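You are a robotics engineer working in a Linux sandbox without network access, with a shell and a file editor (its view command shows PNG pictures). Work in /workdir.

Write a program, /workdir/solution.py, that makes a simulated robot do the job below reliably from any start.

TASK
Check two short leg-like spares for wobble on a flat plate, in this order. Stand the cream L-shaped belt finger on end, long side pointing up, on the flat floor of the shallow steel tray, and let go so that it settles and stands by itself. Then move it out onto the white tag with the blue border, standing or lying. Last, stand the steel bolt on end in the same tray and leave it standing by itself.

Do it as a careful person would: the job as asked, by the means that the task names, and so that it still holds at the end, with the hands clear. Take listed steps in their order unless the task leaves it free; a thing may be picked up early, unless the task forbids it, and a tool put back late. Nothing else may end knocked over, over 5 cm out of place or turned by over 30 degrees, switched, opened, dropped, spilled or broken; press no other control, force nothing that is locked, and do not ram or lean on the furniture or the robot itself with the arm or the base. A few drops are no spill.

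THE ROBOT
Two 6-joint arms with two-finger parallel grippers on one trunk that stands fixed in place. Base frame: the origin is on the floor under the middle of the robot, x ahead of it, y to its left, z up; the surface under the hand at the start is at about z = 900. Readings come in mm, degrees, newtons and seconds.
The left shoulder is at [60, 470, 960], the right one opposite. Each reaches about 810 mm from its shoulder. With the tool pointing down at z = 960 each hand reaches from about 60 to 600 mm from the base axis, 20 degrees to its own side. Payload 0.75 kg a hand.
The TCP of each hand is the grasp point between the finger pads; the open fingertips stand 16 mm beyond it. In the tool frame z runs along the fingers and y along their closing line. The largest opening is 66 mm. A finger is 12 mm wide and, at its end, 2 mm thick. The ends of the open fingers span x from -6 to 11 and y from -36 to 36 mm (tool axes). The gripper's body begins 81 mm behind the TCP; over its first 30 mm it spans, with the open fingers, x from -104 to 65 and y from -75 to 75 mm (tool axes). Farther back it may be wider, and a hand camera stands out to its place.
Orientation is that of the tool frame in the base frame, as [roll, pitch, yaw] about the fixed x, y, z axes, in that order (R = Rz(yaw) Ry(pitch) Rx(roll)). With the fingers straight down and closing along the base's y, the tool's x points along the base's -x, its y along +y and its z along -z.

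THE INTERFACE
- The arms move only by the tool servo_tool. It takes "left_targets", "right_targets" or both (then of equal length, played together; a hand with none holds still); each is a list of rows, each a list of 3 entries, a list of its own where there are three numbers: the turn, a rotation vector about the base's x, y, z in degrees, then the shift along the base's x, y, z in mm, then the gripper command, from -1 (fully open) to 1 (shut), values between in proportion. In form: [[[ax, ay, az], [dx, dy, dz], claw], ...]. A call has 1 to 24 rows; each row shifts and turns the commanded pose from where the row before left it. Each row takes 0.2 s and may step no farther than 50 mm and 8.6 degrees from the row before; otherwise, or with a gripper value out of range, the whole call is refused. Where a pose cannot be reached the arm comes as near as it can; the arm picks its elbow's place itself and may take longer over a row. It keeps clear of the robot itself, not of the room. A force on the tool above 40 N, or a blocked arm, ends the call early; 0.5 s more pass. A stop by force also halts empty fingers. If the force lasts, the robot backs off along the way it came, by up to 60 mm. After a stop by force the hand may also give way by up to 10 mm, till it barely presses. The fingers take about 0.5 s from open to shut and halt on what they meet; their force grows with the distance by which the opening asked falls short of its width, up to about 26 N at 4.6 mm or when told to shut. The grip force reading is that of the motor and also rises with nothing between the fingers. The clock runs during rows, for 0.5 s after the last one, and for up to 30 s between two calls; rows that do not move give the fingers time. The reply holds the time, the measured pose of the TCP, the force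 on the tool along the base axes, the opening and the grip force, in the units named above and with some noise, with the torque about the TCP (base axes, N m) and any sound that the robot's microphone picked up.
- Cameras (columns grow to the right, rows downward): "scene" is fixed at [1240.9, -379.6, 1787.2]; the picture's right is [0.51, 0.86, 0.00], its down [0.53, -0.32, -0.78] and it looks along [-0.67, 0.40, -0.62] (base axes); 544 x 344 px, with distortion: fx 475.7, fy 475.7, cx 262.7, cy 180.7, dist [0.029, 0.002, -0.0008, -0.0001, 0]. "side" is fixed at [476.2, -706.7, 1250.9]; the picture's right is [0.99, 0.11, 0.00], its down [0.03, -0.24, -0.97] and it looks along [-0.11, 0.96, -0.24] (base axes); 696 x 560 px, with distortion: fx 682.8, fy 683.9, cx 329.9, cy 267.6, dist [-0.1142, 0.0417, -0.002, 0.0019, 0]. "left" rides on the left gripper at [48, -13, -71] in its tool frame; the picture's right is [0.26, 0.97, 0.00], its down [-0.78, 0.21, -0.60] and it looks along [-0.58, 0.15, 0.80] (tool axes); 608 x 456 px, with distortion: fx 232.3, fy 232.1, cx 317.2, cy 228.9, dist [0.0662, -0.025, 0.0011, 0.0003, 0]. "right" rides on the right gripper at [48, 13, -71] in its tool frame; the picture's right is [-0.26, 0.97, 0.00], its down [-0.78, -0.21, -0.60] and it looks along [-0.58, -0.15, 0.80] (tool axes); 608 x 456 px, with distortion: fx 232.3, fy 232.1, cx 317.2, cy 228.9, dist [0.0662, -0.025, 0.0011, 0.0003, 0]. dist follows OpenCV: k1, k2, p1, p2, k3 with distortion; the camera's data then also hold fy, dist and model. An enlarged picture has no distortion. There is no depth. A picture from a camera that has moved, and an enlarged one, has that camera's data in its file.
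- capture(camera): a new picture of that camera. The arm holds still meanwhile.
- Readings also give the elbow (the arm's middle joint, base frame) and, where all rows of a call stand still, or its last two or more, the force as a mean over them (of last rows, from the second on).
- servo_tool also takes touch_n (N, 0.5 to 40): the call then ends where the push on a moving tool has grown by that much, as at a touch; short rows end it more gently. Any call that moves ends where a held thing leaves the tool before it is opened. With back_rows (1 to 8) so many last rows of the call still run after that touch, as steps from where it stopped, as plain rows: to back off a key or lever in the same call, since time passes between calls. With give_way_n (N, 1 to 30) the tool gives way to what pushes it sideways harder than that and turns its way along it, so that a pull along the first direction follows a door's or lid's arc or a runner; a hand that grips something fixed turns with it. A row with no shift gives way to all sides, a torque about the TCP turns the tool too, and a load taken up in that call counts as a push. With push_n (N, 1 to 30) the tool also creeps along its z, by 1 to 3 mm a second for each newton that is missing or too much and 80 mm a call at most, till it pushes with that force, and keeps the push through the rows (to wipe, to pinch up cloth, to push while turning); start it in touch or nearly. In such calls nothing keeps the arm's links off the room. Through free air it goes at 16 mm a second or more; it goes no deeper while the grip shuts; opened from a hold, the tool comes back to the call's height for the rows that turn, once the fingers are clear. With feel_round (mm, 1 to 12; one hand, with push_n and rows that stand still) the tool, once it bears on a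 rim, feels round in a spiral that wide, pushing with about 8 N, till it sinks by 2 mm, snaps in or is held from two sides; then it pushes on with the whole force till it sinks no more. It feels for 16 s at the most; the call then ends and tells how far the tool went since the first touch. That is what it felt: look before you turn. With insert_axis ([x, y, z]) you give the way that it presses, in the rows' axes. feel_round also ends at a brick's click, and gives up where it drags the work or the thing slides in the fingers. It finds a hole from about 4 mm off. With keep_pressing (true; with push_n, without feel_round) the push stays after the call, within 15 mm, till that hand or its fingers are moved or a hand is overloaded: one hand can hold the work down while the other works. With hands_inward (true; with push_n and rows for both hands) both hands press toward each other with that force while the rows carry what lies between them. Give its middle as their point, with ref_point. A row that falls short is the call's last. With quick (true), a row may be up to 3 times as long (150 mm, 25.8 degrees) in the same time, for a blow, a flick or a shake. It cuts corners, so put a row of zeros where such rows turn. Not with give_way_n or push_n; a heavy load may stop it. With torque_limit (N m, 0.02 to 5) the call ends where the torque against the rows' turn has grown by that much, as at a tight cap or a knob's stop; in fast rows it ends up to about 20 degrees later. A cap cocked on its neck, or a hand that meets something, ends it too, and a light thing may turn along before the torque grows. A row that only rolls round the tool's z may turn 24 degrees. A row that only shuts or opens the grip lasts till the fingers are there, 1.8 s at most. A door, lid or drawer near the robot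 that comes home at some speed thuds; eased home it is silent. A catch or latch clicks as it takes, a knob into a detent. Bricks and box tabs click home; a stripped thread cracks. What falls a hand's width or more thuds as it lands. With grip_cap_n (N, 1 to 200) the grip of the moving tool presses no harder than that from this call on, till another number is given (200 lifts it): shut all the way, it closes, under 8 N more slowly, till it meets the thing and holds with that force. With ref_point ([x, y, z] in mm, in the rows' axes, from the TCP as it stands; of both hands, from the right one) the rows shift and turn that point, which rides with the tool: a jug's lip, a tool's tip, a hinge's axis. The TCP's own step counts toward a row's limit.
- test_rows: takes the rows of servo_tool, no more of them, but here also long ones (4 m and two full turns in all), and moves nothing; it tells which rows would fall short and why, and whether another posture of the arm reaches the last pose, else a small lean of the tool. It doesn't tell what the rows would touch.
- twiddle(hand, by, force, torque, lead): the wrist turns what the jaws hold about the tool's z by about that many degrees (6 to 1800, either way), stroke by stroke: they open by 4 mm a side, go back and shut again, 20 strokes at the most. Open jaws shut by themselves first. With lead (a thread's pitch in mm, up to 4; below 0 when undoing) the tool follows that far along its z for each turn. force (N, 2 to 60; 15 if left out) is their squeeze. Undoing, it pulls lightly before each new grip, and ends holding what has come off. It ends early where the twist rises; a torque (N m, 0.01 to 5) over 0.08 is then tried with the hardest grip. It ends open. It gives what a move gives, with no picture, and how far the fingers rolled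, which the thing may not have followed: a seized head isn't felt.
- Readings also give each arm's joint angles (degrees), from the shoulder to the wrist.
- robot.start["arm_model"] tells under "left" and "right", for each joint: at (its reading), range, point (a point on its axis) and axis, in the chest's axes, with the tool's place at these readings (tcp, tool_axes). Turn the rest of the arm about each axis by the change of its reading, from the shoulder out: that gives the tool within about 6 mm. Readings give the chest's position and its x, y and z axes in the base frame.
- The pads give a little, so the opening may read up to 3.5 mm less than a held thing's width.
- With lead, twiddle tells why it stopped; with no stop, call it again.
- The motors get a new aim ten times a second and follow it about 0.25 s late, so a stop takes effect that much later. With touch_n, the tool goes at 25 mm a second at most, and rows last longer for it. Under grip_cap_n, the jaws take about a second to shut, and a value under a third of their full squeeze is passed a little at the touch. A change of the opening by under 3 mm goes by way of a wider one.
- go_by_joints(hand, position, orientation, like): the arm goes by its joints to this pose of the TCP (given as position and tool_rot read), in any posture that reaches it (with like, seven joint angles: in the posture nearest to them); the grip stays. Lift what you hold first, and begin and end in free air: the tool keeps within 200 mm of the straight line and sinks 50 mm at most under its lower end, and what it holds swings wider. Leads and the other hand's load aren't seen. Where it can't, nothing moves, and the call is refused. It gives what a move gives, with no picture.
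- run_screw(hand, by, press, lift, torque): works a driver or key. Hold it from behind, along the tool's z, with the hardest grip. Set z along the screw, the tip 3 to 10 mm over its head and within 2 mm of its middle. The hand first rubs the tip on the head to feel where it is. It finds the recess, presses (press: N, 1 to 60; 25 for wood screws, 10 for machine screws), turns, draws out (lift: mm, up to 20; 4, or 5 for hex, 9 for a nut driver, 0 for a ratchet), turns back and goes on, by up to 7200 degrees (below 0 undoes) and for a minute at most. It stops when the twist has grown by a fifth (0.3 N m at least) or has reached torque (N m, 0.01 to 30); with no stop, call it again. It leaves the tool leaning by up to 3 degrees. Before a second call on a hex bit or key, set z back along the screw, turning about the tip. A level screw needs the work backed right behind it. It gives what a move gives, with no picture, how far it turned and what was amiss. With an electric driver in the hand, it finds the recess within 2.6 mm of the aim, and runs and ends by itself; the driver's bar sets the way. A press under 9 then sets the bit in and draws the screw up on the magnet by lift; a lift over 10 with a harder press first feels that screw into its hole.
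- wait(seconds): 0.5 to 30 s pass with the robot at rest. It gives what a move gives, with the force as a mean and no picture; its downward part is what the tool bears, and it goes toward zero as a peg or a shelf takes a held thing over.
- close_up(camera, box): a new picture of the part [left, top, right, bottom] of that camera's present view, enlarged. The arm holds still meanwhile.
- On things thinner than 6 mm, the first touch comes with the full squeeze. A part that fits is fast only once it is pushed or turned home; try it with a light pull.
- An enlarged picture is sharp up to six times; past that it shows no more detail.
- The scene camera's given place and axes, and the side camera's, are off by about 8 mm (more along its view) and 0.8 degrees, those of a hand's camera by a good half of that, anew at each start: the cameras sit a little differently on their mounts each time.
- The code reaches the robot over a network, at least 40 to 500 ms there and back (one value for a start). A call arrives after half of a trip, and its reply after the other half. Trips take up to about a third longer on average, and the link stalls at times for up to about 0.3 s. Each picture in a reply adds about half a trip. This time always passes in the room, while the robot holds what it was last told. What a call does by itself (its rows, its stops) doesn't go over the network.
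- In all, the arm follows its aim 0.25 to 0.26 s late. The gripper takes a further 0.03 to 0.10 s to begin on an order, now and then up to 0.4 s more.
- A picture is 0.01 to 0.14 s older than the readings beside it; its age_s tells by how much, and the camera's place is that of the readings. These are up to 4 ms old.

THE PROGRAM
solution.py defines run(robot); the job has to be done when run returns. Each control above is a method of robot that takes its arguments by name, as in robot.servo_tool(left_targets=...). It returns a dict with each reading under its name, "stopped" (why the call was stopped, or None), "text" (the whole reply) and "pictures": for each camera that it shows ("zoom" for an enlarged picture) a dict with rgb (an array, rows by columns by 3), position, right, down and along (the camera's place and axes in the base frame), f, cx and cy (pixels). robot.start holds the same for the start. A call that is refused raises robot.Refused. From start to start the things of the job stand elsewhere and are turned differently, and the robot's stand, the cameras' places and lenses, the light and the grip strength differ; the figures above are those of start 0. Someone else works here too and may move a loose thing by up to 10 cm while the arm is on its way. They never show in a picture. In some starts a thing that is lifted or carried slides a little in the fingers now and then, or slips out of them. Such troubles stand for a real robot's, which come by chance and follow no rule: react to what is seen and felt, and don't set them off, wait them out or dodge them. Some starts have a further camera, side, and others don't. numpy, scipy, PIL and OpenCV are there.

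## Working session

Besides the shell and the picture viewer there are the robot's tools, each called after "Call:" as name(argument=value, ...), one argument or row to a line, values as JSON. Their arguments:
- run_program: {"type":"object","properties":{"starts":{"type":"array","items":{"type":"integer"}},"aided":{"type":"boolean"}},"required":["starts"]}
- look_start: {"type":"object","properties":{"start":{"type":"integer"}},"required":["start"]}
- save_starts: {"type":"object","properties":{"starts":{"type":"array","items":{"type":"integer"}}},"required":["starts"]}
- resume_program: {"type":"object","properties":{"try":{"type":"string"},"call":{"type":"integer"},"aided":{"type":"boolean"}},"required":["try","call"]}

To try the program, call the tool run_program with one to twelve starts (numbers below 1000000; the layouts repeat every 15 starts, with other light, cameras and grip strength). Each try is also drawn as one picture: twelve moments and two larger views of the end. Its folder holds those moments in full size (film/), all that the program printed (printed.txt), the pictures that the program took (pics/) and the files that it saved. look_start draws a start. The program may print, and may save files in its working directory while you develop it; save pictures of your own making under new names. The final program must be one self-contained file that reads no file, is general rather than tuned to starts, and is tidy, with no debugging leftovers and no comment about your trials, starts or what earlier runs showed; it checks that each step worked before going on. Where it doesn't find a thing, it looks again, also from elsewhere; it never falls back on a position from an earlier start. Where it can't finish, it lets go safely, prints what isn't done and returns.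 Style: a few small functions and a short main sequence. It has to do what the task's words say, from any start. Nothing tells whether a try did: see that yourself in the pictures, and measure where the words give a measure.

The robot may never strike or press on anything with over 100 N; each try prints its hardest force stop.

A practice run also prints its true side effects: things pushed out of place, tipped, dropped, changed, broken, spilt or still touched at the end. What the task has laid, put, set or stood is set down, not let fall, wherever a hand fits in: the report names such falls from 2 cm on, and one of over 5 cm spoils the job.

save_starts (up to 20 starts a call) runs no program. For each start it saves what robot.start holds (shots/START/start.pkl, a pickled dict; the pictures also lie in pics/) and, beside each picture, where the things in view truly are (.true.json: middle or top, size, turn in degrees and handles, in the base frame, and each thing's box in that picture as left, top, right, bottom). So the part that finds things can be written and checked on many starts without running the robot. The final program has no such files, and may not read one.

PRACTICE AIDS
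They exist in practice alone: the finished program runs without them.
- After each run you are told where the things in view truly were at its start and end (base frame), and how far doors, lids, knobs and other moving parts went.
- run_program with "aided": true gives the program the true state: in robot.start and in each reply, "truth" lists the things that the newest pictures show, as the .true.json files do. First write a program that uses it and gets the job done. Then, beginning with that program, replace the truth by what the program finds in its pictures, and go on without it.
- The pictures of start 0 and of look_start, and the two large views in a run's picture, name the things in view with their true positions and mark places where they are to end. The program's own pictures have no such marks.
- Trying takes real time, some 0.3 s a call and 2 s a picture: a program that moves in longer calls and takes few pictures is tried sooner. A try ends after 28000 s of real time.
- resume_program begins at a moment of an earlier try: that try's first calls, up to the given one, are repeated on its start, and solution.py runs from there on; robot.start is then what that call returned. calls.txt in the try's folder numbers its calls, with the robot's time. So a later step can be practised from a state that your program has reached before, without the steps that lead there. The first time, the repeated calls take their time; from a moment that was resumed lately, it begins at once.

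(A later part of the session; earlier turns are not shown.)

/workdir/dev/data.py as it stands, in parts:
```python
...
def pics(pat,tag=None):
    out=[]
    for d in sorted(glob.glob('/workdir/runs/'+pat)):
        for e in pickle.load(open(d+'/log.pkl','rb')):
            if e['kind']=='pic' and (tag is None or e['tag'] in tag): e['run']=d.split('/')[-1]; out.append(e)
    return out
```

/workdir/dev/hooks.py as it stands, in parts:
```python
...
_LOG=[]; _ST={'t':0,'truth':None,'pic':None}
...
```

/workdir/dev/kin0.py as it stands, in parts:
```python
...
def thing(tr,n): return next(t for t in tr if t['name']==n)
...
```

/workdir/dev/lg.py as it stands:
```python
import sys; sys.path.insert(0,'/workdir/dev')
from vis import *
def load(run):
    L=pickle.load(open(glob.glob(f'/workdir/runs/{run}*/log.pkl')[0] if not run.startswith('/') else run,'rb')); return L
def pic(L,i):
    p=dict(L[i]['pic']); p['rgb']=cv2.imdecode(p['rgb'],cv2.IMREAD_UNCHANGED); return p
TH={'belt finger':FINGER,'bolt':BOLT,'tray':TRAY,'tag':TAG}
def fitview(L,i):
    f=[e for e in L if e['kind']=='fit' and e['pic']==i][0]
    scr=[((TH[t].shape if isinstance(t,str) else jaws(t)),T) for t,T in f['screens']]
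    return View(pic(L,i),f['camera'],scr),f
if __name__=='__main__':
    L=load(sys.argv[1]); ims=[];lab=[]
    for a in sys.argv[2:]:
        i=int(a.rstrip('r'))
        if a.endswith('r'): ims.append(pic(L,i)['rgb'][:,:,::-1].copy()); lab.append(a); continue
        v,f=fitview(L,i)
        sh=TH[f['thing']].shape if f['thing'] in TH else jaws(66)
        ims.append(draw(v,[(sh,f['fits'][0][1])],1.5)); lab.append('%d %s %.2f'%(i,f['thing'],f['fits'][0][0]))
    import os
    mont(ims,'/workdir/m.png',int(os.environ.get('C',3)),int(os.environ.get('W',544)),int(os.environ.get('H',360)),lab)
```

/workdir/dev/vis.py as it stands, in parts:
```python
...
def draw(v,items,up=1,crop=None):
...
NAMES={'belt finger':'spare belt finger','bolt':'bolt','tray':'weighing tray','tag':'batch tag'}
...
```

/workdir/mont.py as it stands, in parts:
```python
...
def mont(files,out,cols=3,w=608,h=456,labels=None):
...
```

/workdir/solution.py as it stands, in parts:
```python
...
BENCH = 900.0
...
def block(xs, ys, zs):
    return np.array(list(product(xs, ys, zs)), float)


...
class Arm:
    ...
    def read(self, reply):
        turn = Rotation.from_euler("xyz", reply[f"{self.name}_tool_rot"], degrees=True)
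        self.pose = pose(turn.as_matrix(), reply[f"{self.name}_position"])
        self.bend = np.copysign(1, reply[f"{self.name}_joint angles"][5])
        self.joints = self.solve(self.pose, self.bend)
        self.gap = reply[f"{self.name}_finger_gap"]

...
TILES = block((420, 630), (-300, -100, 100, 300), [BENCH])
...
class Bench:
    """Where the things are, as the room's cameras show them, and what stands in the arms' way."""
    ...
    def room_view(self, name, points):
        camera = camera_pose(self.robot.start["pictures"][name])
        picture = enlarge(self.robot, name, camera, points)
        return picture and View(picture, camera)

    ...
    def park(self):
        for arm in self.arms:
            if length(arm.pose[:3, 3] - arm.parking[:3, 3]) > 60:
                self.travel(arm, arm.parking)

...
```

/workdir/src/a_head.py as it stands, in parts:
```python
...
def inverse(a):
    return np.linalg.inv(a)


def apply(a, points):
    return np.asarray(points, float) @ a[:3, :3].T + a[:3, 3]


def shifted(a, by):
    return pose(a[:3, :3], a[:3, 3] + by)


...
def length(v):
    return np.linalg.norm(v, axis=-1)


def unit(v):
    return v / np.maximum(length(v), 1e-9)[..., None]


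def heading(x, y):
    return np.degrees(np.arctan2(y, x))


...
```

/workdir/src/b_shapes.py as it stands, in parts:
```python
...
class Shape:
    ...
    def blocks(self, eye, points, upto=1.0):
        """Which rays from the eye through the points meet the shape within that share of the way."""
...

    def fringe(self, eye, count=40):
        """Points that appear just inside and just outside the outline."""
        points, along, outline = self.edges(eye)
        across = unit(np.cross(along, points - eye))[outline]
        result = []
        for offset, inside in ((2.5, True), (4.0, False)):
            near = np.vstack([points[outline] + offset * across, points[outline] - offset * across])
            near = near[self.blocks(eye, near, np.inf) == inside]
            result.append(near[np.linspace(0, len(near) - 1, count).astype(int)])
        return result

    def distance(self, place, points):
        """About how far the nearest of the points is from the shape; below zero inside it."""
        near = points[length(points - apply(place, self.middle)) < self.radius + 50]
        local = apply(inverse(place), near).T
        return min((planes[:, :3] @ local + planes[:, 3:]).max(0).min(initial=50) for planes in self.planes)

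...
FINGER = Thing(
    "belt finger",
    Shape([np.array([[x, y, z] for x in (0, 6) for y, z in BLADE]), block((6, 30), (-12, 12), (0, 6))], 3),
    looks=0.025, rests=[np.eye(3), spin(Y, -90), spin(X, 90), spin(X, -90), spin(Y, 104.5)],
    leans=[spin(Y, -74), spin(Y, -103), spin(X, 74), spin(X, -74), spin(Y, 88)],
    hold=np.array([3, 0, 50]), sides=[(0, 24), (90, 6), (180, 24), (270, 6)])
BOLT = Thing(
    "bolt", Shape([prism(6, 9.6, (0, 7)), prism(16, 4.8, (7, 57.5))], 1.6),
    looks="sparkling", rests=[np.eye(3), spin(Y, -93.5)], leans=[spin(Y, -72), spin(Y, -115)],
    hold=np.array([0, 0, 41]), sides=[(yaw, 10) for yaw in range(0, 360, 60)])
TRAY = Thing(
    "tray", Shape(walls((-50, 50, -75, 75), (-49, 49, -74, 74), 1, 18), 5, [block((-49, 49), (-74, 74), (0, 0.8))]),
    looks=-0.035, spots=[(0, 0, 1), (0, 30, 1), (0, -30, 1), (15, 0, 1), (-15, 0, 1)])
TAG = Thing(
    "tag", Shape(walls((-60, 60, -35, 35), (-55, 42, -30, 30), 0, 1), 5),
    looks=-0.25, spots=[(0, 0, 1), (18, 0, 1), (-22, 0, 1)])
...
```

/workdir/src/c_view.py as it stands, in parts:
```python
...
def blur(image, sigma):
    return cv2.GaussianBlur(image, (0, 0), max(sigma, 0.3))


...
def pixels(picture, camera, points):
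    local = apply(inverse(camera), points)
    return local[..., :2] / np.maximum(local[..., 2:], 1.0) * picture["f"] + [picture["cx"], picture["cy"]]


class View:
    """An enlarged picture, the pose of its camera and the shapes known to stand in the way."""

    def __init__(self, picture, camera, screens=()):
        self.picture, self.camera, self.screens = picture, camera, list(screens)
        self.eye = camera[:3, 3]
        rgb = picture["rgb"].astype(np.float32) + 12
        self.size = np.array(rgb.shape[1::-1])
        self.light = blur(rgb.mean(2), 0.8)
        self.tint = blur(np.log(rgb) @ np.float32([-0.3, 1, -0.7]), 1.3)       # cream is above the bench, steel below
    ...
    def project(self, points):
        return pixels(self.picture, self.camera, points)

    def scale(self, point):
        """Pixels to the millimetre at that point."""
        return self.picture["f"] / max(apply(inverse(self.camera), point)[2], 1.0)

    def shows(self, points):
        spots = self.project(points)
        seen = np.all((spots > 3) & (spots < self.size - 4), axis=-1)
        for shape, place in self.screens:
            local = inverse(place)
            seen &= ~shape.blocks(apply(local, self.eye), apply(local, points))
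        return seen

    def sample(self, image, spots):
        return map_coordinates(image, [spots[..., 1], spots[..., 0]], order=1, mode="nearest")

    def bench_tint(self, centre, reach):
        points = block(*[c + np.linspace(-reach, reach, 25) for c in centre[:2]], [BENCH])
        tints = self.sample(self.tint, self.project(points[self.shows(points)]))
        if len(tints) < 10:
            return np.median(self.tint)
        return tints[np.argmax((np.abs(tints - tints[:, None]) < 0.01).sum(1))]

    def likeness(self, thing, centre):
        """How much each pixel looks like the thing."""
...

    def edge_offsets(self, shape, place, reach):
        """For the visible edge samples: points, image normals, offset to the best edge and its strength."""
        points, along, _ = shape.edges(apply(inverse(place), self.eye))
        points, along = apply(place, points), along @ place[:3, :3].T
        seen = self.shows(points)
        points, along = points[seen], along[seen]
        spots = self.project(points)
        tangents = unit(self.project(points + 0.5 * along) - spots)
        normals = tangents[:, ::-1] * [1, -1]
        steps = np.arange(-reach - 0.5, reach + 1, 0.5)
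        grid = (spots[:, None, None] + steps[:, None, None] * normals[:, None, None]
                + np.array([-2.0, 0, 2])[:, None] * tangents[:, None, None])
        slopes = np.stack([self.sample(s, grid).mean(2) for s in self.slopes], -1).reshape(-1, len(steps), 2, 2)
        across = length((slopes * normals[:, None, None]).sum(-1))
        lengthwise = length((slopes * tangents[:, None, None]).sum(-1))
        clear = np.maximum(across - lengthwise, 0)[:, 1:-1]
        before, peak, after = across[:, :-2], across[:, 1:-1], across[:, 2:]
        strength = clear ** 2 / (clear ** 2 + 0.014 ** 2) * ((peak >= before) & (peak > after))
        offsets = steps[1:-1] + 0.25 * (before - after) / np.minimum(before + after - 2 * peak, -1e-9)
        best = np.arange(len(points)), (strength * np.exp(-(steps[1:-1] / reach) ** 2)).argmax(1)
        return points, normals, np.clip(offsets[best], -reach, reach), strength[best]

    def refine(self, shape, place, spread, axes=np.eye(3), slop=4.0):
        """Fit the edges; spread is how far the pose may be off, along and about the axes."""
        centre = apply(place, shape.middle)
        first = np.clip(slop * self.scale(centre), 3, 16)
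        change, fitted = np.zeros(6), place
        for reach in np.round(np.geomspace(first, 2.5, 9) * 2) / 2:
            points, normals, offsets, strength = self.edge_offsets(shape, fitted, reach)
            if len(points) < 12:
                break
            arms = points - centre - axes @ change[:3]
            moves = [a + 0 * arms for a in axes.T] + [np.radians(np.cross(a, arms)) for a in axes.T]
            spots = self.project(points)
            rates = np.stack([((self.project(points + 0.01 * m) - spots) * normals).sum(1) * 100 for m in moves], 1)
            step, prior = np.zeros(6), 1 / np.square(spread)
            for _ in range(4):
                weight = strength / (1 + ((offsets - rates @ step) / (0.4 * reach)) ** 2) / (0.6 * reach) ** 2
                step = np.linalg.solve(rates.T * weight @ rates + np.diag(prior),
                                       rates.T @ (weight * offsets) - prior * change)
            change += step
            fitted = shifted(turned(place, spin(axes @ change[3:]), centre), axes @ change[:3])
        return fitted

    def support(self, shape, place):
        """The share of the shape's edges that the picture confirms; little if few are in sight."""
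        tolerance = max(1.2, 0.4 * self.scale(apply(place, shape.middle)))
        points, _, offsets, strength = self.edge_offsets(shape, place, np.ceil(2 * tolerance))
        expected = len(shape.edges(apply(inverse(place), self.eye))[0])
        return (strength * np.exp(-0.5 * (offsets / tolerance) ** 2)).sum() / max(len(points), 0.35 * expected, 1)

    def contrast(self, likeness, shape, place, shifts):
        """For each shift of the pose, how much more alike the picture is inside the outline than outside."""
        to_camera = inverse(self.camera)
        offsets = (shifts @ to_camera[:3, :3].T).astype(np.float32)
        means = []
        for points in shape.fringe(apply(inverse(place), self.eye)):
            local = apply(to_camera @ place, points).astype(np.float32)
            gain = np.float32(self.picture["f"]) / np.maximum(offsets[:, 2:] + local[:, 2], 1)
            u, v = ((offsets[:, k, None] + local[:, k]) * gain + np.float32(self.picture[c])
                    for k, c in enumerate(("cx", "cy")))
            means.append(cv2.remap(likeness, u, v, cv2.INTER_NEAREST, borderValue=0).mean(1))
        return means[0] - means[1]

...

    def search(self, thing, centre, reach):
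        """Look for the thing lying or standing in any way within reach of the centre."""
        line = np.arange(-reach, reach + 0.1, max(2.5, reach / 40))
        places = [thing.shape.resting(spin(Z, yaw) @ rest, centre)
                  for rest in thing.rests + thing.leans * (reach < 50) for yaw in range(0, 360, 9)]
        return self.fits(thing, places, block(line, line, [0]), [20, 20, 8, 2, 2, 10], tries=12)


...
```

View /workdir/m.png

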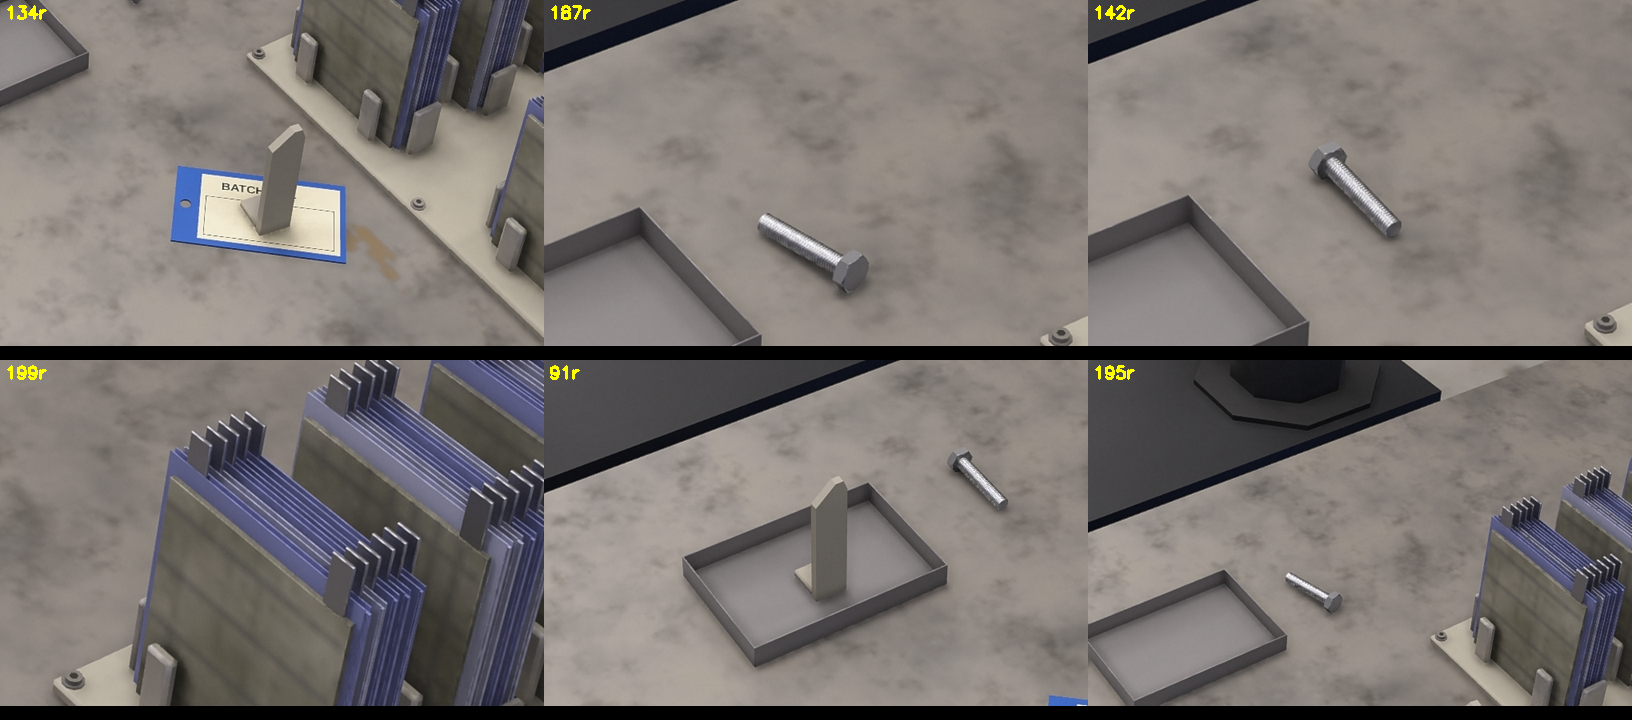

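```bash
cd /workdir && python3 - <<'EOF'
import sys; sys.path.insert(0,'dev')
from lg import *
from collections import Counter
c=Counter()
for e in pics('00[4-7]*'):
    c[(e['run'],e['tag'])]+=1
print(c)
e=pics('007_start11')[0]; print(e.keys())
L=load('009')
print([ (i,e['args']) for i,e in enumerate(L) if e['kind']=='close_up'][:8])
print(L[2].keys()); 
for e in L:
    if e['kind']=='close_up': print(e['reply'].get('truth')); break
EOF
```

```text
Counter({('004_start0', 'left 0 0'): 2, ('004_start2', 'right 0 0'): 2, ('004_start0', 'left 0 30'): 1, ('004_start0', 'left 25 45'): 1, ('004_start0', 'left -25 45'): 1, ('004_start0', 'left 25 30'): 1, ('004_start0', 'left -130 -25'): 1, ('004_start0', 'left -90 -15'): 1, ('004_start0', 'right 0 30'): 1, ('004_start0', 'right -25 45'): 1, ('004_start0', 'right 25 45'): 1, ('004_start0', 'right -25 30'): 1, ('004_start0', 'right 0 0'): 1, ('004_start2', 'left 0 30'): 1, ('004_start2', 'left 25 45'): 1, ('004_start2', 'left -25 45'): 1, ('004_start2', 'left 25 30'): 1, ('004_start2', 'left 0 0'): 1, ('004_start2', 'right 0 30'): 1, ('004_start2', 'right -25 45'): 1, ('004_start2', 'right 25 45'): 1, ('004_start2', 'right -25 30'): 1, ('004_start2', 'right 130 -25'): 1, ('004_start2', 'right 90 -15'): 1, ('005_start0', 'hover110'): 1, ('005_start0', 'hover35'): 1, ('005_start0', 'touch'): 1, ('005_start0', 'side touch'): 1, ('005_start0', 'grip'): 1, ('005_start0', 'side grip'): 1, ('005_start0', 'lift'): 1, ('005_start0', 'side lift'): 1, ('005_start0', 'above'): 1, ('005_start0', 'side above'): 1, ('005_start0', 'scene above'): 1, ('005_start0', 'touch2'): 1, ('005_start0', 'side touch2'): 1, ('005_start0', 'back'): 1, ('006_start0', 'hover'): 1, ('006_start0', 'dn5'): 1, ('006_start0', 'side dn5'): 1, ('006_start0', 'dn8'):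 1, ('006_start0', 'side dn8'): 1, ('006_start0', 'dn13'): 1, ('006_start0', 'side dn13'): 1, ('006_start0', 'grip'): 1, ('006_start0', 'side grip'): 1, ('006_start0', 'lift'): 1, ('006_start0', 'side lift'): 1, ('006_start0', 'above'): 1, ('006_start0', 'side above'): 1, ('006_start0', 'push'): 1, ('006_start0', 'side push'): 1, ('006_start0', 'back'): 1, ('007_start11', 'scene'): 1, ('007_start11', 'scene wide'): 1, ('007_start11', 'scene finger'): 1, ('007_start11', 'scene bolt'): 1, ('007_start11', 'finger70'): 1, ('007_start11', 'finger70z'): 1, ('007_start11', 'finger25'): 1, ('007_start11', 'finger25z'): 1, ('007_start11', 'bolt60'): 1, ('007_start11', 'bolt60z'): 1, ('007_start11', 'bolt25'): 1, ('007_start11', 'bolt25z'): 1, ('007_start16', 'scene'): 1, ('007_start16', 'scene wide'): 1, ('007_start16', 'scene finger'): 1, ('007_start16', 'scene bolt'): 1, ('007_start16', 'finger70'): 1, ('007_start16', 'finger70z'): 1, ('007_start16', 'finger25'): 1, ('007_start16', 'finger25z'): 1, ('007_start16', 'bolt60'): 1, ('007_start16', 'bolt60z'): 1, ('007_start16', 'bolt25'): 1, ('007_start16', 'bolt25z'): 1, ('007_start6', 'scene'): 1, ('007_start6', 'scene wide'): 1, ('007_start6', 'scene finger'): 1, ('007_start6', 'scene bolt'): 1, ('007_start6', 'finger70'): 1, ('007_start6', 'finger70z'): 1, ('007_start6', 'finger25'): 1, ('007_start6', 'finger25z'): 1, ('007_start6', 'bolt60'): 1, ('007_start6', 'bolt60z'): 1, ('007_start6', 'bolt25'): 1, ('007_start6', 'bolt25z'): 1})
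dict_keys(['kind', 'tag', 'h', 'cam', 'pic', 'T', 'q', 'gap', 'truth', 'run'])
[(4, {'camera': 'scene', 'box': [78, 156, 312, 344]}), (6, {'camera': 'scene', 'box': [183, 179, 303, 284]}), (8, {'camera': 'scene', 'box': [152, 137, 377, 310]}), (10, {'camera': 'scene', 'box': [207, 170, 325, 270]}), (12, {'camera': 'scene', 'box': [162, 146, 364, 299]}), (14, {'camera': 'scene', 'box': [194, 182, 426, 344]}), (16, {'camera': 'scene', 'box': [296, 221, 407, 317]}), (18, {'camera': 'scene', 'box': [169, 140, 356, 291]})]
dict_keys(['kind', 'call', 't', 'args', 'reply'])
[{'name': 'spare belt finger', 'centre': [412.0, -31.0, 915.0], 'size': [24.0, 98.0, 30.0], 'yaw': 0.0, 'tilt': 0, 'foot_top_z': [900.0, 930.0]}, {'name': 'weighing tray inside', 'top': [440.0, 100.0, 901.0], 'size': [98.0, 148.0], 'yaw': 0.0}, {'name': 'batch tag', 'centre': [674.0, 196.0, 901.0], 'size': [120.0, 70.0, 2.0], 'yaw': 49.0, 'tilt': 0, 'foot_top_z': [900.0, 901.0]}, {'name': 'bolt', 'centre': [420.0, 250.0, 909.0], 'size': [58.0, 20.0, 17.0], 'yaw': 0.0, 'tilt': 0, 'foot_top_z': [900.0, 917.0]}]
```

```bash
cd /workdir && cat > dev/collect.py <<'EOF'

def _run(robot):
    bench=Bench(robot); bench.park()
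    tr={t['name']:t for t in robot.start['truth']}
    for cam in ('scene','side'):
        if cam not in robot.start['pictures']: continue
        jobs=[(tile,125,50) for tile in TILES]+[(np.array(tr[n]['centre'],float),30,r) for n,r in (('spare belt finger',52),('bolt',31)) if n in tr]
        for centre,reach,r in jobs:
            side=reach+r
            v=bench.room_view(cam,centre*[1,1,0]+block((-side,side),(-side,side),(BENCH,BENCH+2*r)))
            if v: _LOG.append(dict(kind='area',cam=cam,centre=centre,reach=reach,pic=_ST['pic'],camera=v.camera))
EOF
cat src/[a-g]_*.py dev/hooks.py dev/collect.py | grep -v "^_wrap(Bench,'travel'" > solution.py; python3 -c "import ast;ast.parse(open('solution.py').read())"
```

```text
(no output)
```

Call:
run_program(
  starts=[17,18,20,23,27,29],
  aided=true,
)

```text
start 17: the program ran to its end; ended at 15 s after 23 calls; force stops 0; side effects: none; picture: runs/010_start17/film.png
truly, at the start (base frame, mm): spare belt finger middle [412.0, -231.0, 915.0], turned 0.0 degrees; weighing tray inside top [440.0, -100.0, 901.0], turned 0.0 degrees; batch tag middle [652.0, -144.0, 901.0], turned 42.0 degrees; bolt middle [420.0, 50.0, 909.0], turned 0.0 degrees; weighing tray middle [440.0, -100.0, 909.0], turned 0.0 degrees; marker pen middle [380.0, -430.0, 909.0], turned 0.0 degrees; plate group middle [625.0, 130.0, 983.0], turned 0.0 degrees; plate group middle [625.0, 205.0, 983.0], turned 0.0 degrees; gauge jaw middle [610.0, -394.0, 952.0], slid to 0.0 (shut 27.0, open 0.0); plate group middle [625.0, 280.0, 983.0], turned 0.0 degrees
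truly, at the end (base frame, mm): spare belt finger middle [412.0, -231.0, 915.0], turned 0.0 degrees; weighing tray inside top [440.0, -100.0, 901.0], turned 0.0 degrees; batch tag middle [652.0, -144.0, 901.0], turned 42.0 degrees; bolt middle [420.0, 50.0, 909.0], turned 0.0 degrees; marker pen middle [380.0, -430.0, 909.0], turned 0.0 degrees; setting block middle [570.0, -555.0, 950.0], turned 0.0 degrees
truly, parts that move: gauge jaw slides from 27 (shut) to 0 (open) mm: 0 at the start, 0 to 0 on the way, 0 at the end

start 18: the program ran to its end; ended at 19 s after 23 calls; force stops 0; side effects: none; picture: runs/010_start18/film.png
truly, at the start (base frame, mm): spare belt finger middle [462.0, -231.0, 915.0], turned 0.0 degrees; weighing tray inside top [490.0, -100.0, 901.0], turned 0.0 degrees; batch tag middle [635.0, -190.0, 901.0], turned -59.0 degrees; bolt middle [470.0, 50.0, 909.0], turned 0.0 degrees; weighing tray middle [490.0, -100.0, 909.0], turned 0.0 degrees; marker pen middle [430.0, -430.0, 909.0], turned 0.0 degrees; plate group middle [675.0, 130.0, 983.0], turned 0.0 degrees; plate group middle [675.0, 205.0, 983.0], turned 0.0 degrees
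truly, at the end (base frame, mm): spare belt finger middle [462.0, -231.0, 915.0], turned 0.0 degrees; weighing tray inside top [490.0, -100.0, 901.0], turned 0.0 degrees; batch tag middle [635.0, -190.0, 901.0], turned -59.0 degrees; bolt middle [470.0, 50.0, 909.0], turned 0.0 degrees; marker pen middle [430.0, -430.0, 909.0], turned 0.0 degrees

start 20: the program ran to its end; ended at 14 s after 23 calls; force stops 0; side effects: none; picture: runs/010_start20/film.png
truly, at the start (base frame, mm): spare belt finger middle [412.0, -281.0, 915.0], turned 0.0 degrees; weighing tray inside top [440.0, -150.0, 901.0], turned 0.0 degrees; batch tag middle [543.0, -106.0, 901.0], turned -85.0 degrees; bolt middle [420.0, 0.0, 909.0], turned 0.0 degrees; weighing tray middle [440.0, -150.0, 909.0], turned 0.0 degrees; plate group middle [625.0, 80.0, 983.0], turned 0.0 degrees; plate group middle [625.0, 155.0, 983.0], turned 0.0 degrees; marker pen middle [380.0, -480.0, 909.0], turned 0.0 degrees; plate group middle [625.0, 230.0, 983.0], turned 0.0 degrees; torn plate group middle [625.0, 305.0, 983.0], turned 0.0 degrees
truly, at the end (base frame, mm): spare belt finger middle [412.0, -281.0, 915.0], turned 0.0 degrees; weighing tray inside top [440.0, -150.0, 901.0], turned 0.0 degrees; batch tag middle [543.0, -106.0, 901.0], turned -85.0 degrees; bolt middle [420.0, 0.0, 909.0], turned 0.0 degrees; marker pen middle [380.0, -480.0, 909.0], turned 0.0 degrees; rubber stamp middle [542.0, 580.0, 939.0], turned 90.0 degrees; setting block middle [570.0, -605.0, 950.0], turned 0.0 degrees

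start 23: the program ran to its end; ended at 17 s after 23 calls; force stops 0; side effects: none; picture: runs/010_start23/film.png
truly, at the start (base frame, mm): spare belt finger middle [462.0, -281.0, 915.0], turned 0.0 degrees; weighing tray inside top [490.0, -150.0, 901.0], turned 0.0 degrees; batch tag middle [671.0, -178.0, 901.0], turned 171.0 degrees; bolt middle [470.0, 0.0, 909.0], turned 0.0 degrees; weighing tray middle [490.0, -150.0, 909.0], turned 0.0 degrees; marker pen middle [430.0, -480.0, 909.0], turned 0.0 degrees; gauge jaw middle [660.0, -444.0, 952.0], slid to 0.0 (shut 27.0, open 0.0); plate group middle [675.0, 80.0, 983.0], turned 0.0 degrees; plate group middle [675.0, 155.0, 983.0], turned 0.0 degrees; plate group middle [675.0, 230.0, 983.0], turned 0.0 degrees
truly, at the end (base frame, mm): spare belt finger middle [462.0, -281.0, 915.0], turned 0.0 degrees; weighing tray inside top [490.0, -150.0, 901.0], turned 0.0 degrees; batch tag middle [671.0, -178.0, 901.0], turned 171.0 degrees; bolt middle [470.0, 0.0, 909.0], turned 0.0 degrees; marker pen middle [430.0, -480.0, 909.0], turned 0.0 degrees
truly, parts that move: gauge jaw slides from 27 (shut) to 0 (open) mm: 0 at the start, 0 to 0 on the way, 0 at the end

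start 27: the program ran to its end; ended at 23 s after 23 calls; force stops 0; side effects: none; picture: runs/010_start27/film.png
truly, at the start (base frame, mm): spare belt finger middle [412.0, -231.0, 915.0], turned 0.0 degrees; weighing tray inside top [440.0, -100.0, 901.0], turned 0.0 degrees; batch tag middle [580.0, -58.0, 901.0], turned -145.0 degrees; bolt middle [420.0, 50.0, 909.0], turned 0.0 degrees; weighing tray middle [440.0, -100.0, 909.0], turned 0.0 degrees; marker pen middle [380.0, -430.0, 909.0], turned 0.0 degrees; plate group middle [625.0, 130.0, 983.0], turned 0.0 degrees; plate group middle [625.0, 205.0, 983.0], turned 0.0 degrees; gauge jaw middle [610.0, -394.0, 952.0], slid to 0.0 (shut 27.0, open 0.0); plate group middle [625.0, 280.0, 983.0], turned 0.0 degrees
truly, at the end (base frame, mm): spare belt finger middle [412.0, -231.0, 915.0], turned 0.0 degrees; weighing tray inside top [440.0, -100.0, 901.0], turned 0.0 degrees; batch tag middle [580.0, -58.0, 901.0], turned -145.0 degrees; bolt middle [420.0, 50.0, 909.0], turned 0.0 degrees; marker pen middle [380.0, -430.0, 909.0], turned 0.0 degrees; rubber stamp middle [542.0, 630.0, 939.0], turned 90.0 degrees; setting block middle [570.0, -555.0, 950.0], turned 0.0 degrees
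truly, parts that move: gauge jaw slides from 27 (shut) to 0 (open) mm: 0 at the start, 0 to 0 on the way, 0 at the end

start 29: the program ran to its end; ended at 15 s after 23 calls; force stops 0; side effects: none; picture: runs/010_start29/film.png
truly, at the start (base frame, mm): spare belt finger middle [412.0, -231.0, 915.0], turned 0.0 degrees; weighing tray inside top [440.0, -100.0, 901.0], turned 0.0 degrees; batch tag middle [597.0, -75.0, 901.0], turned -87.0 degrees; bolt middle [420.0, 50.0, 909.0], turned 0.0 degrees; weighing tray middle [440.0, -100.0, 909.0], turned 0.0 degrees; marker pen middle [380.0, -430.0, 909.0], turned 0.0 degrees; plate group middle [625.0, 130.0, 983.0], turned 0.0 degrees; plate group middle [625.0, 205.0, 983.0], turned 0.0 degrees; gauge jaw middle [610.0, -394.0, 952.0], slid to 0.0 (shut 27.0, open 0.0); plate group middle [625.0, 280.0, 983.0], turned 0.0 degrees
truly, at the end (base frame, mm): spare belt finger middle [412.0, -231.0, 915.0], turned 0.0 degrees; weighing tray inside top [440.0, -100.0, 901.0], turned 0.0 degrees; batch tag middle [597.0, -75.0, 901.0], turned -87.0 degrees; bolt middle [420.0, 50.0, 909.0], turned 0.0 degrees; marker pen middle [380.0, -430.0, 909.0], turned 0.0 degrees; rubber stamp middle [542.0, 630.0, 939.0], turned 90.0 degrees; setting block middle [570.0, -555.0, 950.0], turned 0.0 degrees
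truly, parts that move: gauge jaw slides from 27 (shut) to 0 (open) mm: 0 at the start, 0 to 0 on the way, 0 at the end
```

```bash
cd /workdir && cp -r src src_v1 && cat > dev/t6.py <<'EOF'
# evaluate scene search on collected areas
import sys; sys.path.insert(0,'/workdir/dev')
from lg import *
from multiprocessing import Pool
def cases():
    out=[]
    for d in sorted(glob.glob('/workdir/runs/010_*')):
        L=pickle.load(open(d+'/log.pkl','rb')); tr={t['name']:np.array(t['centre']) for t in L[0]['start']['truth'] if 'centre' in t}
        for e in L:
            if e['kind']=='area' and e['cam'] in CAMS:
                for th in THINGS:
                    c=tr.get(NAMES[th.name]); 
                    if c is None: continue
                    if e['reach']<50 and length(c-e['centre'])>5: continue
                    out.append((d.split('_')[-1],e['pic'],e['cam'],pic(L,e['pic']),e['camera'],th.name,e['centre'],e['reach'],c))
    L=load('009')
    for i,n,c in ((134,'belt finger',(678,197,950)),(138,'belt finger',(678,197,950)),(91,'belt finger',(455,100,950)),(142,'bolt',(420,250,909)),(187,'bolt',(445,233,909)),(189,'bolt',(445,233,909)),(195,'bolt',(445,233,909)),(199,'bolt',(445,233,909)),(203,'bolt',(445,233,909)),(207,'bolt',(445,233,909))):
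        v,f=fitview(L,i)
        if TH[n] in THINGS and 'scene' in CAMS: out.append(('009',i,'scene',v.picture,v.camera,n,apply(f['places'][0],TH[n].shape.middle),int(round(f['reach'])),np.array(c,float)))
    return out
def job(c):
    run,i,cam,p,camera,n,centre,reach,true=c; th=TH[n]
    t=time.process_time(); v=View(p,camera); r=v.search(th,np.array(centre,float),reach); t=time.process_time()-t
    def d(T):
        m=apply(T,th.shape.middle); ray=unit(m-v.eye); e=true-m; return length(e-ray*(e@ray))
    inarea=np.abs(true-centre)[:2].max()<reach-15 
    good=[s for s,T in r if d(T)<32]; bad=[(s,T) for s,T in r if d(T)>=32]
    return run,i,cam,n,reach,inarea,(good[0] if good else 0),(bad[0] if bad else (0,None)),t,r[:3]
if __name__=='__main__':
    CAMS=sys.argv[1].split(','); THINGS=[{'f':FINGER,'b':BOLT,'t':TRAY,'g':TAG}[k] for k in sys.argv[2]]
    cv2.setNumThreads(1); C=cases()
    with Pool(2) as P: R=P.map(job,C)
    pickle.dump((C,R),open('/tmp/t6.pkl','wb'))
    for th in THINGS:
        rs=[r for r in R if r[3]==th.name]
        print(th.name,'time %.1f'%np.mean([r[8] for r in rs]))
        for lab,f in (('near',lambda r:r[4]<50),('wide',lambda r:r[4]>=50)):
            print(' ',lab,'true :',' '.join('%.2f(%s#%d)'%(r[6],r[0][-2:],r[1]) for r in sorted([r for r in rs if r[5] and f(r)],key=lambda r:r[6])[:12]))
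            print(' ',lab,'false:',' '.join('%.2f(%s#%d)'%(r[7][0],r[0][-2:],r[1]) for r in sorted([r for r in rs if f(r)],key=lambda r:-r[7][0])[:6]))
EOF
cd dev && time python3 t6.py scene fb
```

```text
belt finger time 1.2
  near true : 0.75(23#20) 0.77(20#20) 0.78(17#20) 0.79(09#91) 0.80(29#20) 0.83(18#20) 0.85(27#20)
  near false: 0.52(09#138) 0.51(09#134) 0.00(17#20) 0.00(18#20) 0.00(20#20) 0.00(23#20)
  wide true : 0.72(23#4) 0.77(20#4) 0.80(17#4) 0.81(29#4) 0.83(18#4) 0.85(27#4)
  wide false: 0.78(29#16) 0.72(17#18) 0.68(27#16) 0.65(18#18) 0.64(18#16) 0.63(17#10)
bolt time 0.7
  near true : 0.40(09#187) 0.51(29#22) 0.53(27#22) 0.64(23#22) 0.66(18#22) 0.78(20#22) 0.80(17#22)
  near false: 0.52(09#203) 0.51(09#207) 0.48(09#199) 0.00(17#22) 0.00(18#22) 0.00(20#22)
  wide true : 0.42(27#8) 0.42(09#189) 0.50(09#195) 0.55(29#8) 0.59(23#6) 0.64(23#8) 0.66(20#8) 0.73(20#6) 0.75(18#8) 0.78(17#8)
  wide false: 0.68(20#16) 0.66(27#8) 0.66(17#16) 0.66(18#18) 0.66(27#16) 0.65(17#8)
real	1m2.533s
user	1m56.883s
sys	0m0.457s
```

```bash
cd /workdir/dev && cat > t6v.py <<'EOF'
import sys,os; sys.path.insert(0,'/workdir/dev')
from lg import *
C,R=pickle.load(open('/tmp/t6.pkl','rb'))
ims=[];lab=[]
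for a in sys.argv[1:]:
    k,rest=a.split(':'); run,i=rest.split('#')
    for c,r in zip(C,R):
        if c[0][-2:]==run and c[1]==int(i) and {'f':'belt finger','b':'bolt','t':'tray','g':'tag'}[k.lower()]==c[5]:
            v=View(c[3],c[4]); s,T=r[7] if k.isupper() else r[9][0]
            ims.append(draw(v,[(TH[c[5]].shape,T)],2,crop=70)); lab.append('%s %.2f'%(a,s))
mont(ims,'/workdir/m.png',int(os.environ.get('C',4)),int(os.environ.get('W',360)),int(os.environ.get('H',280)),lab)
EOF
python3 t6v.py F:29#16 F:17#18 F:27#16 F:18#18 B:20#16 B:27#8 B:17#16 B:18#18 b:29#22 b:27#22 b:23#22 b:09#187 && echo ok
```

```text
ok
```

View /workdir/m.png

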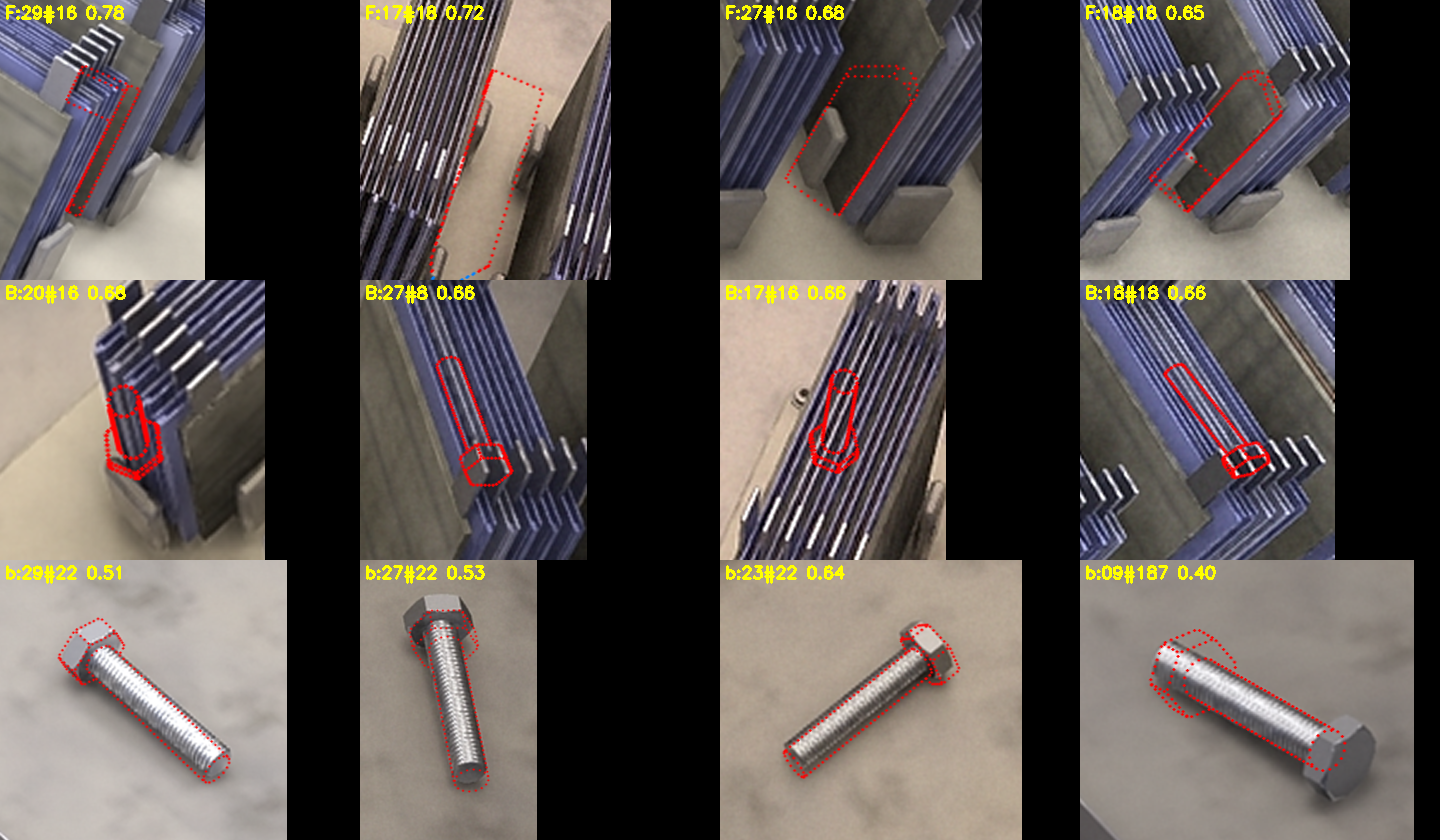

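```bash
cd /workdir && python3 - <<'EOF'
import re
s=open('src/b_shapes.py').read()
old=s[s.index('    def fringe('):s.index('    def distance(')]
new='''    def probes(self, eye, count=48):
        """Points and directions on the seen edges, and beside the outline: inside, outside and farther out."""
        points, along, outline = self.edges(eye)
        groups = [(points, along)]
        across, points, along = unit(np.cross(along, points - eye))[outline], points[outline], along[outline]
        for offset, inside in ((2.5, True), (4, False), (8, False)):
            near = np.vstack([points + offset * across, points - offset * across])
            keep = self.blocks(eye, near, np.inf) == inside
            groups.append((near[keep], np.vstack([along, along])[keep]))
        return [np.array(group)[:, np.linspace(0, len(group[0]) - 1, count).astype(int)] for group in groups]

'''
s=s.replace(old,new); open('src/b_shapes.py','w').write(s)
s=open('src/c_view.py').read()
s=s.replace('''class View:
''','''def clearness(slopes, normals):
    """How steeply light and tint change across an edge with these normals, and how clear an edge that makes."""
    nx, ny = normals[..., 0], normals[..., 1]
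    across = np.hypot(slopes[0] * nx + slopes[1] * ny, slopes[2] * nx + slopes[3] * ny)
    lengthwise = np.hypot(slopes[0] * ny - slopes[1] * nx, slopes[2] * ny - slopes[3] * nx)
    clear = np.maximum(across - lengthwise, 0) ** 2
    return across, clear / (clear + 0.014 ** 2)


class View:
''')
old=s[s.index('    def edge_offsets('):s.index('    def refine(')]
new='''    def normals(self, points, along):
        return unit(self.project(points + 0.5 * along) - self.project(points))[:, ::-1] * [1, -1]

    def edge_maps(self, slack):
        """For each of eight normals, how clear an edge runs within slack pixels."""
        slopes, size = [blur(s, 1) * 1.3 for s in self.slopes], 2 * int(slack + 0.5) + 1
        disc = cv2.getStructuringElement(cv2.MORPH_ELLIPSE, (size, size))
        return [blur(cv2.dilate(clearness(slopes, np.float32([np.cos(a), np.sin(a)]))[1], disc), slack)
                for a in np.arange(8) * np.pi / 8]

    def edge_offsets(self, shape, place, reach):
        """For the visible edge samples: points, image normals, offset to the best edge and its strength."""
        points, along, _ = shape.edges(apply(inverse(place), self.eye))
        points, along = apply(place, points), along @ place[:3, :3].T
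        seen = self.shows(points)
        points, normals = points[seen], self.normals(points[seen], along[seen])
        steps = np.arange(-reach - 0.5, reach + 1, 0.5)
        lines = self.project(points)[:, None] + steps[:, None] * normals[:, None]
        grid = np.array([lines + k * normals[:, None, ::-1] * [1, -1] for k in (-2, 0, 2)])
        across, clear = clearness([self.sample(s, grid).mean(0) for s in self.slopes], normals[:, None])
        before, peak, after = across[:, :-2], across[:, 1:-1], across[:, 2:]
        strength = clear[:, 1:-1] * ((peak >= before) & (peak > after))
        offsets = steps[1:-1] + 0.25 * (before - after) / np.minimum(before + after - 2 * peak, -1e-9)
        best = np.arange(len(points)), (strength * np.exp(-(steps[1:-1] / reach) ** 2)).argmax(1)
        return points, normals, np.clip(offsets[best], -reach, reach), strength[best]

'''
s=s.replace(old,new)
old=s[s.index('    def contrast('):s.index('    def search(')]
new='''    def cues(self, maps, shape, place, shifts):
        """For each shift of the pose: the edges on the outline, and how well it stands out from its surroundings."""
        to_camera = inverse(self.camera)
        offsets = (shifts @ to_camera[:3, :3].T).astype(np.float32)
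        means = []
        for (points, along), edgewise in zip(shape.probes(apply(inverse(place), self.eye)), (1, 0, 0, 1)):
            points, along = apply(place, points), along @ place[:3, :3].T
            layers = edgewise * (1 + np.round(heading(*self.normals(points, along).T) / 22.5) % 8)
            local = apply(to_camera, points).astype(np.float32)
            gain = np.float32(self.picture["f"]) / np.maximum(offsets[:, 2:] + local[:, 2], 1)
            u, v = ((offsets[:, k, None] + local[:, k]) * gain + np.float32(self.picture[c])
                    for k, c in enumerate(("cx", "cy")))
            v = np.clip(v, -1, int(self.size[1])) + np.float32(layers * (self.size[1] + 1))
            means.append(cv2.remap(maps, u, v, cv2.INTER_NEAREST, borderValue=0).mean(1))
        edges, inside, outside, busy = means
        self.dbg = [m[0] for m in means]
        return edges, np.clip(0.4 + (inside - outside) / 0.6, 0, 1) * np.clip(1.15 - busy, 0, 1)

    def fits(self, thing, places, shifts, spread, axes=np.eye(3), tries=8):
        """Try each pose at each shift and refine the likeliest; gives scores and poses, the best first."""
        shape = thing.shape
        centre = apply(places[0], shape.middle)
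        layers = [blur(self.likeness(thing, centre), 0.6 * self.scale(centre)), *self.edge_maps(self.scale(centre))]
        maps = np.vstack([np.pad(layer, ((0, 1), (0, 0))) for layer in layers])
        rough = []
        for place in places:
            scores = np.multiply(*self.cues(maps, shape, place, shifts))
            rough.append((scores.max(), shifted(place, shifts[scores.argmax()])))
        tried, fits = [], []
        for _, place in sorted(rough, key=lambda r: -r[0]):
            corners = apply(place, shape.corners)
            if len(tried) < tries and all(length(corners - other).max() > 5 for other in tried):
                tried.append(corners)
                place = self.refine(shape, place, spread, axes, slop=3)
                fits.append((self.support(shape, place) * self.cues(maps, shape, place, np.zeros((1, 3)))[1][0], place))
        return sorted(fits, key=lambda f: -f[0])

'''
s=s.replace(old,new); open('src/c_view.py','w').write(s)
EOF
cd dev && time python3 t6.py scene fb
```

```text
belt finger time 2.6
  near true : 0.62(18#20) 0.65(27#20) 0.69(17#20) 0.69(23#20) 0.71(20#20) 0.72(29#20) 0.79(09#91)
  near false: 0.71(09#91) 0.60(09#134) 0.47(29#20) 0.44(09#138) 0.00(17#20) 0.00(18#20)
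  wide true : 0.58(23#4) 0.59(18#4) 0.60(17#4) 0.60(20#4) 0.62(27#4) 0.64(29#4)
  wide false: 0.58(23#14) 0.57(27#16) 0.57(27#8) 0.57(17#18) 0.54(20#12) 0.53(17#10)
bolt time 1.3
  near true : 0.45(29#22) 0.54(09#187) 0.55(20#22) 0.56(23#22) 0.62(18#22) 0.67(27#22) 0.68(17#22)
  near false: 0.29(09#207) 0.27(09#203) 0.25(09#199) 0.00(17#22) 0.00(18#22) 0.00(20#22)
  wide true : 0.34(20#6) 0.36(18#8) 0.43(29#8) 0.44(09#195) 0.45(09#189) 0.46(23#6) 0.47(23#8) 0.51(27#8) 0.54(20#8) 0.56(17#8)
  wide false: 0.55(20#16) 0.52(23#12) 0.51(27#4) 0.50(17#6) 0.48(29#16) 0.47(17#4)
real	1m58.583s
user	3m45.524s
sys	0m0.443s
```

```bash
cd /workdir/dev && python3 t6v.py F:09#91 F:09#134 F:09#138 F:29#20 F:23#14 F:27#16 F:27#8 F:17#18 B:20#16 B:23#12 B:27#4 B:17#6 b:29#22 b:20#6 b:18#8 b:09#187 && echo ok
```

```text
ok
```

View /workdir/m.png

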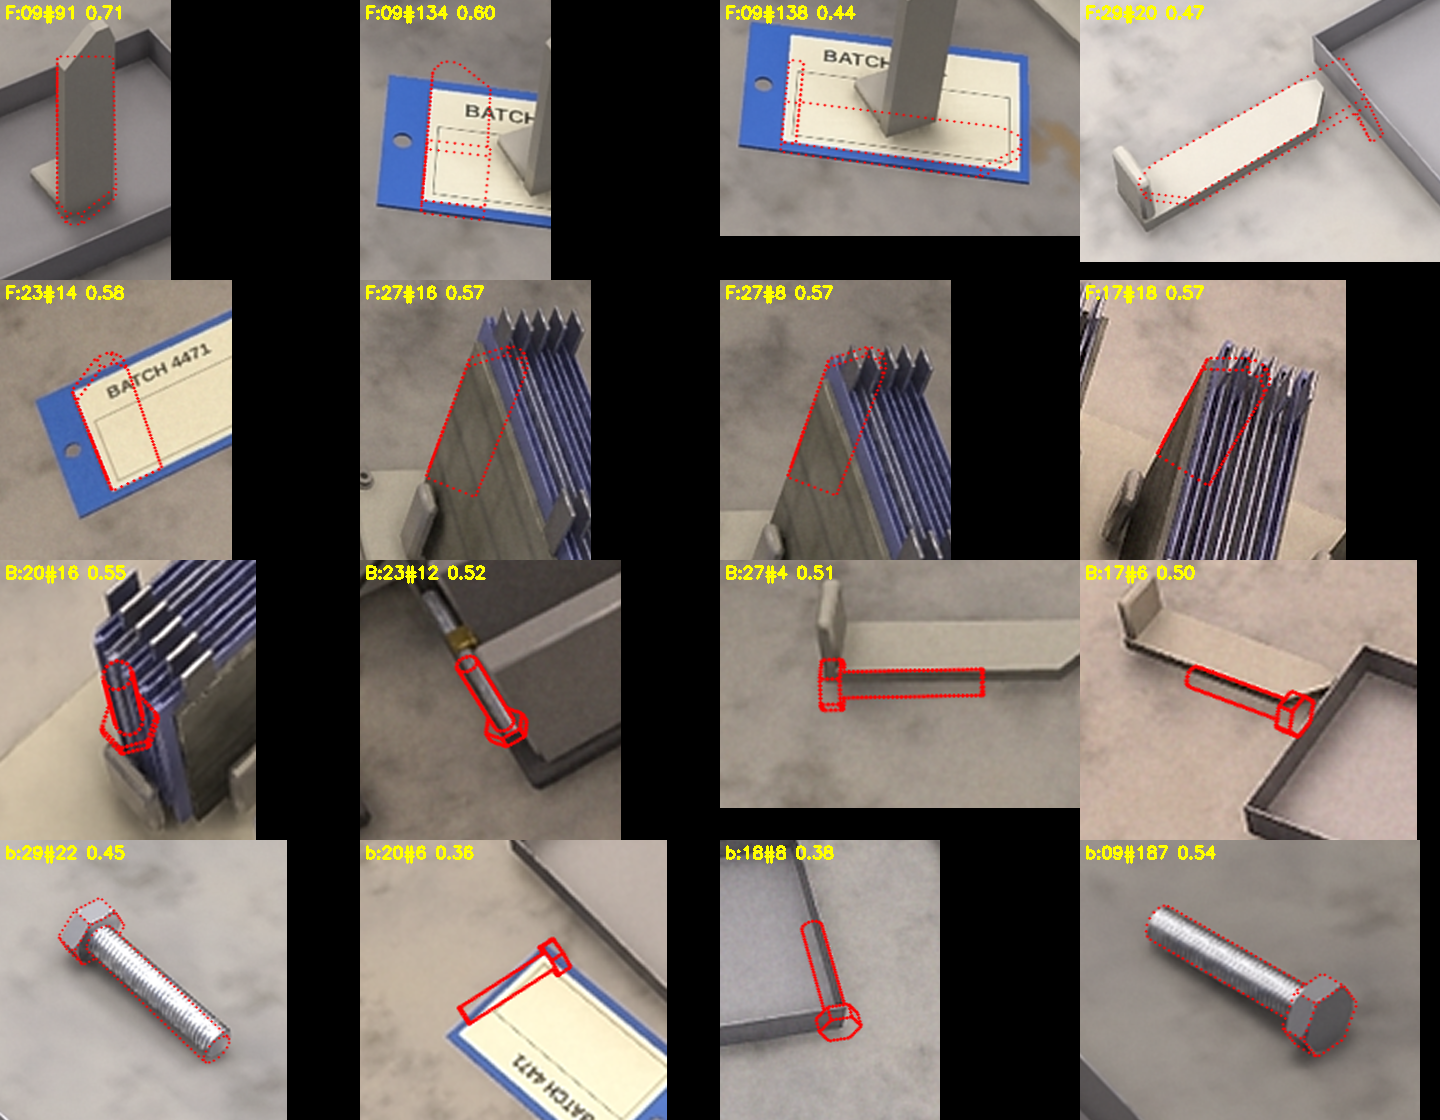

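```bash
cd /workdir/dev && cat > t7.py <<'EOF'
import sys; sys.path.insert(0,'/workdir/dev')
from lg import *
C,R=pickle.load(open('/tmp/t6.pkl','rb'))
ims=[];lab=[]
def g(a): return cv2.cvtColor((np.clip(a,0,1)*255).astype(np.uint8),cv2.COLOR_GRAY2BGR)
for a in ['29#22','17#22','20#6','27#8','09#195']:
    run,i=a.split('#')
    c=[c for c in C if c[0][-2:]==run and c[1]==int(i) and c[5]=='bolt'][0]
    v=View(c[3],c[4]); cen=np.array(c[6],float); sc=v.scale(cen)
    t=v.tint-v.bench_tint(cen,200)
    sx,sy=v.slopes[:2]; s=1.2*sc
    A,B,D=blur(sx*sx,s),blur(sx*sy,s),blur(sy*sy,s)
    lo=np.sqrt(np.maximum((A+D)/2-np.hypot((A-D)/2,B),0))
    ims+=[c[3]['rgb'][:,:,::-1].copy(),g(0.5+t/0.2),g(lo/0.04)]; lab+=[a+' %.1f'%sc,'tint','speckle']
mont(ims,'/workdir/m.png',3,400,270,lab)
EOF
python3 t7.py && echo ok
```

```text
ok
```

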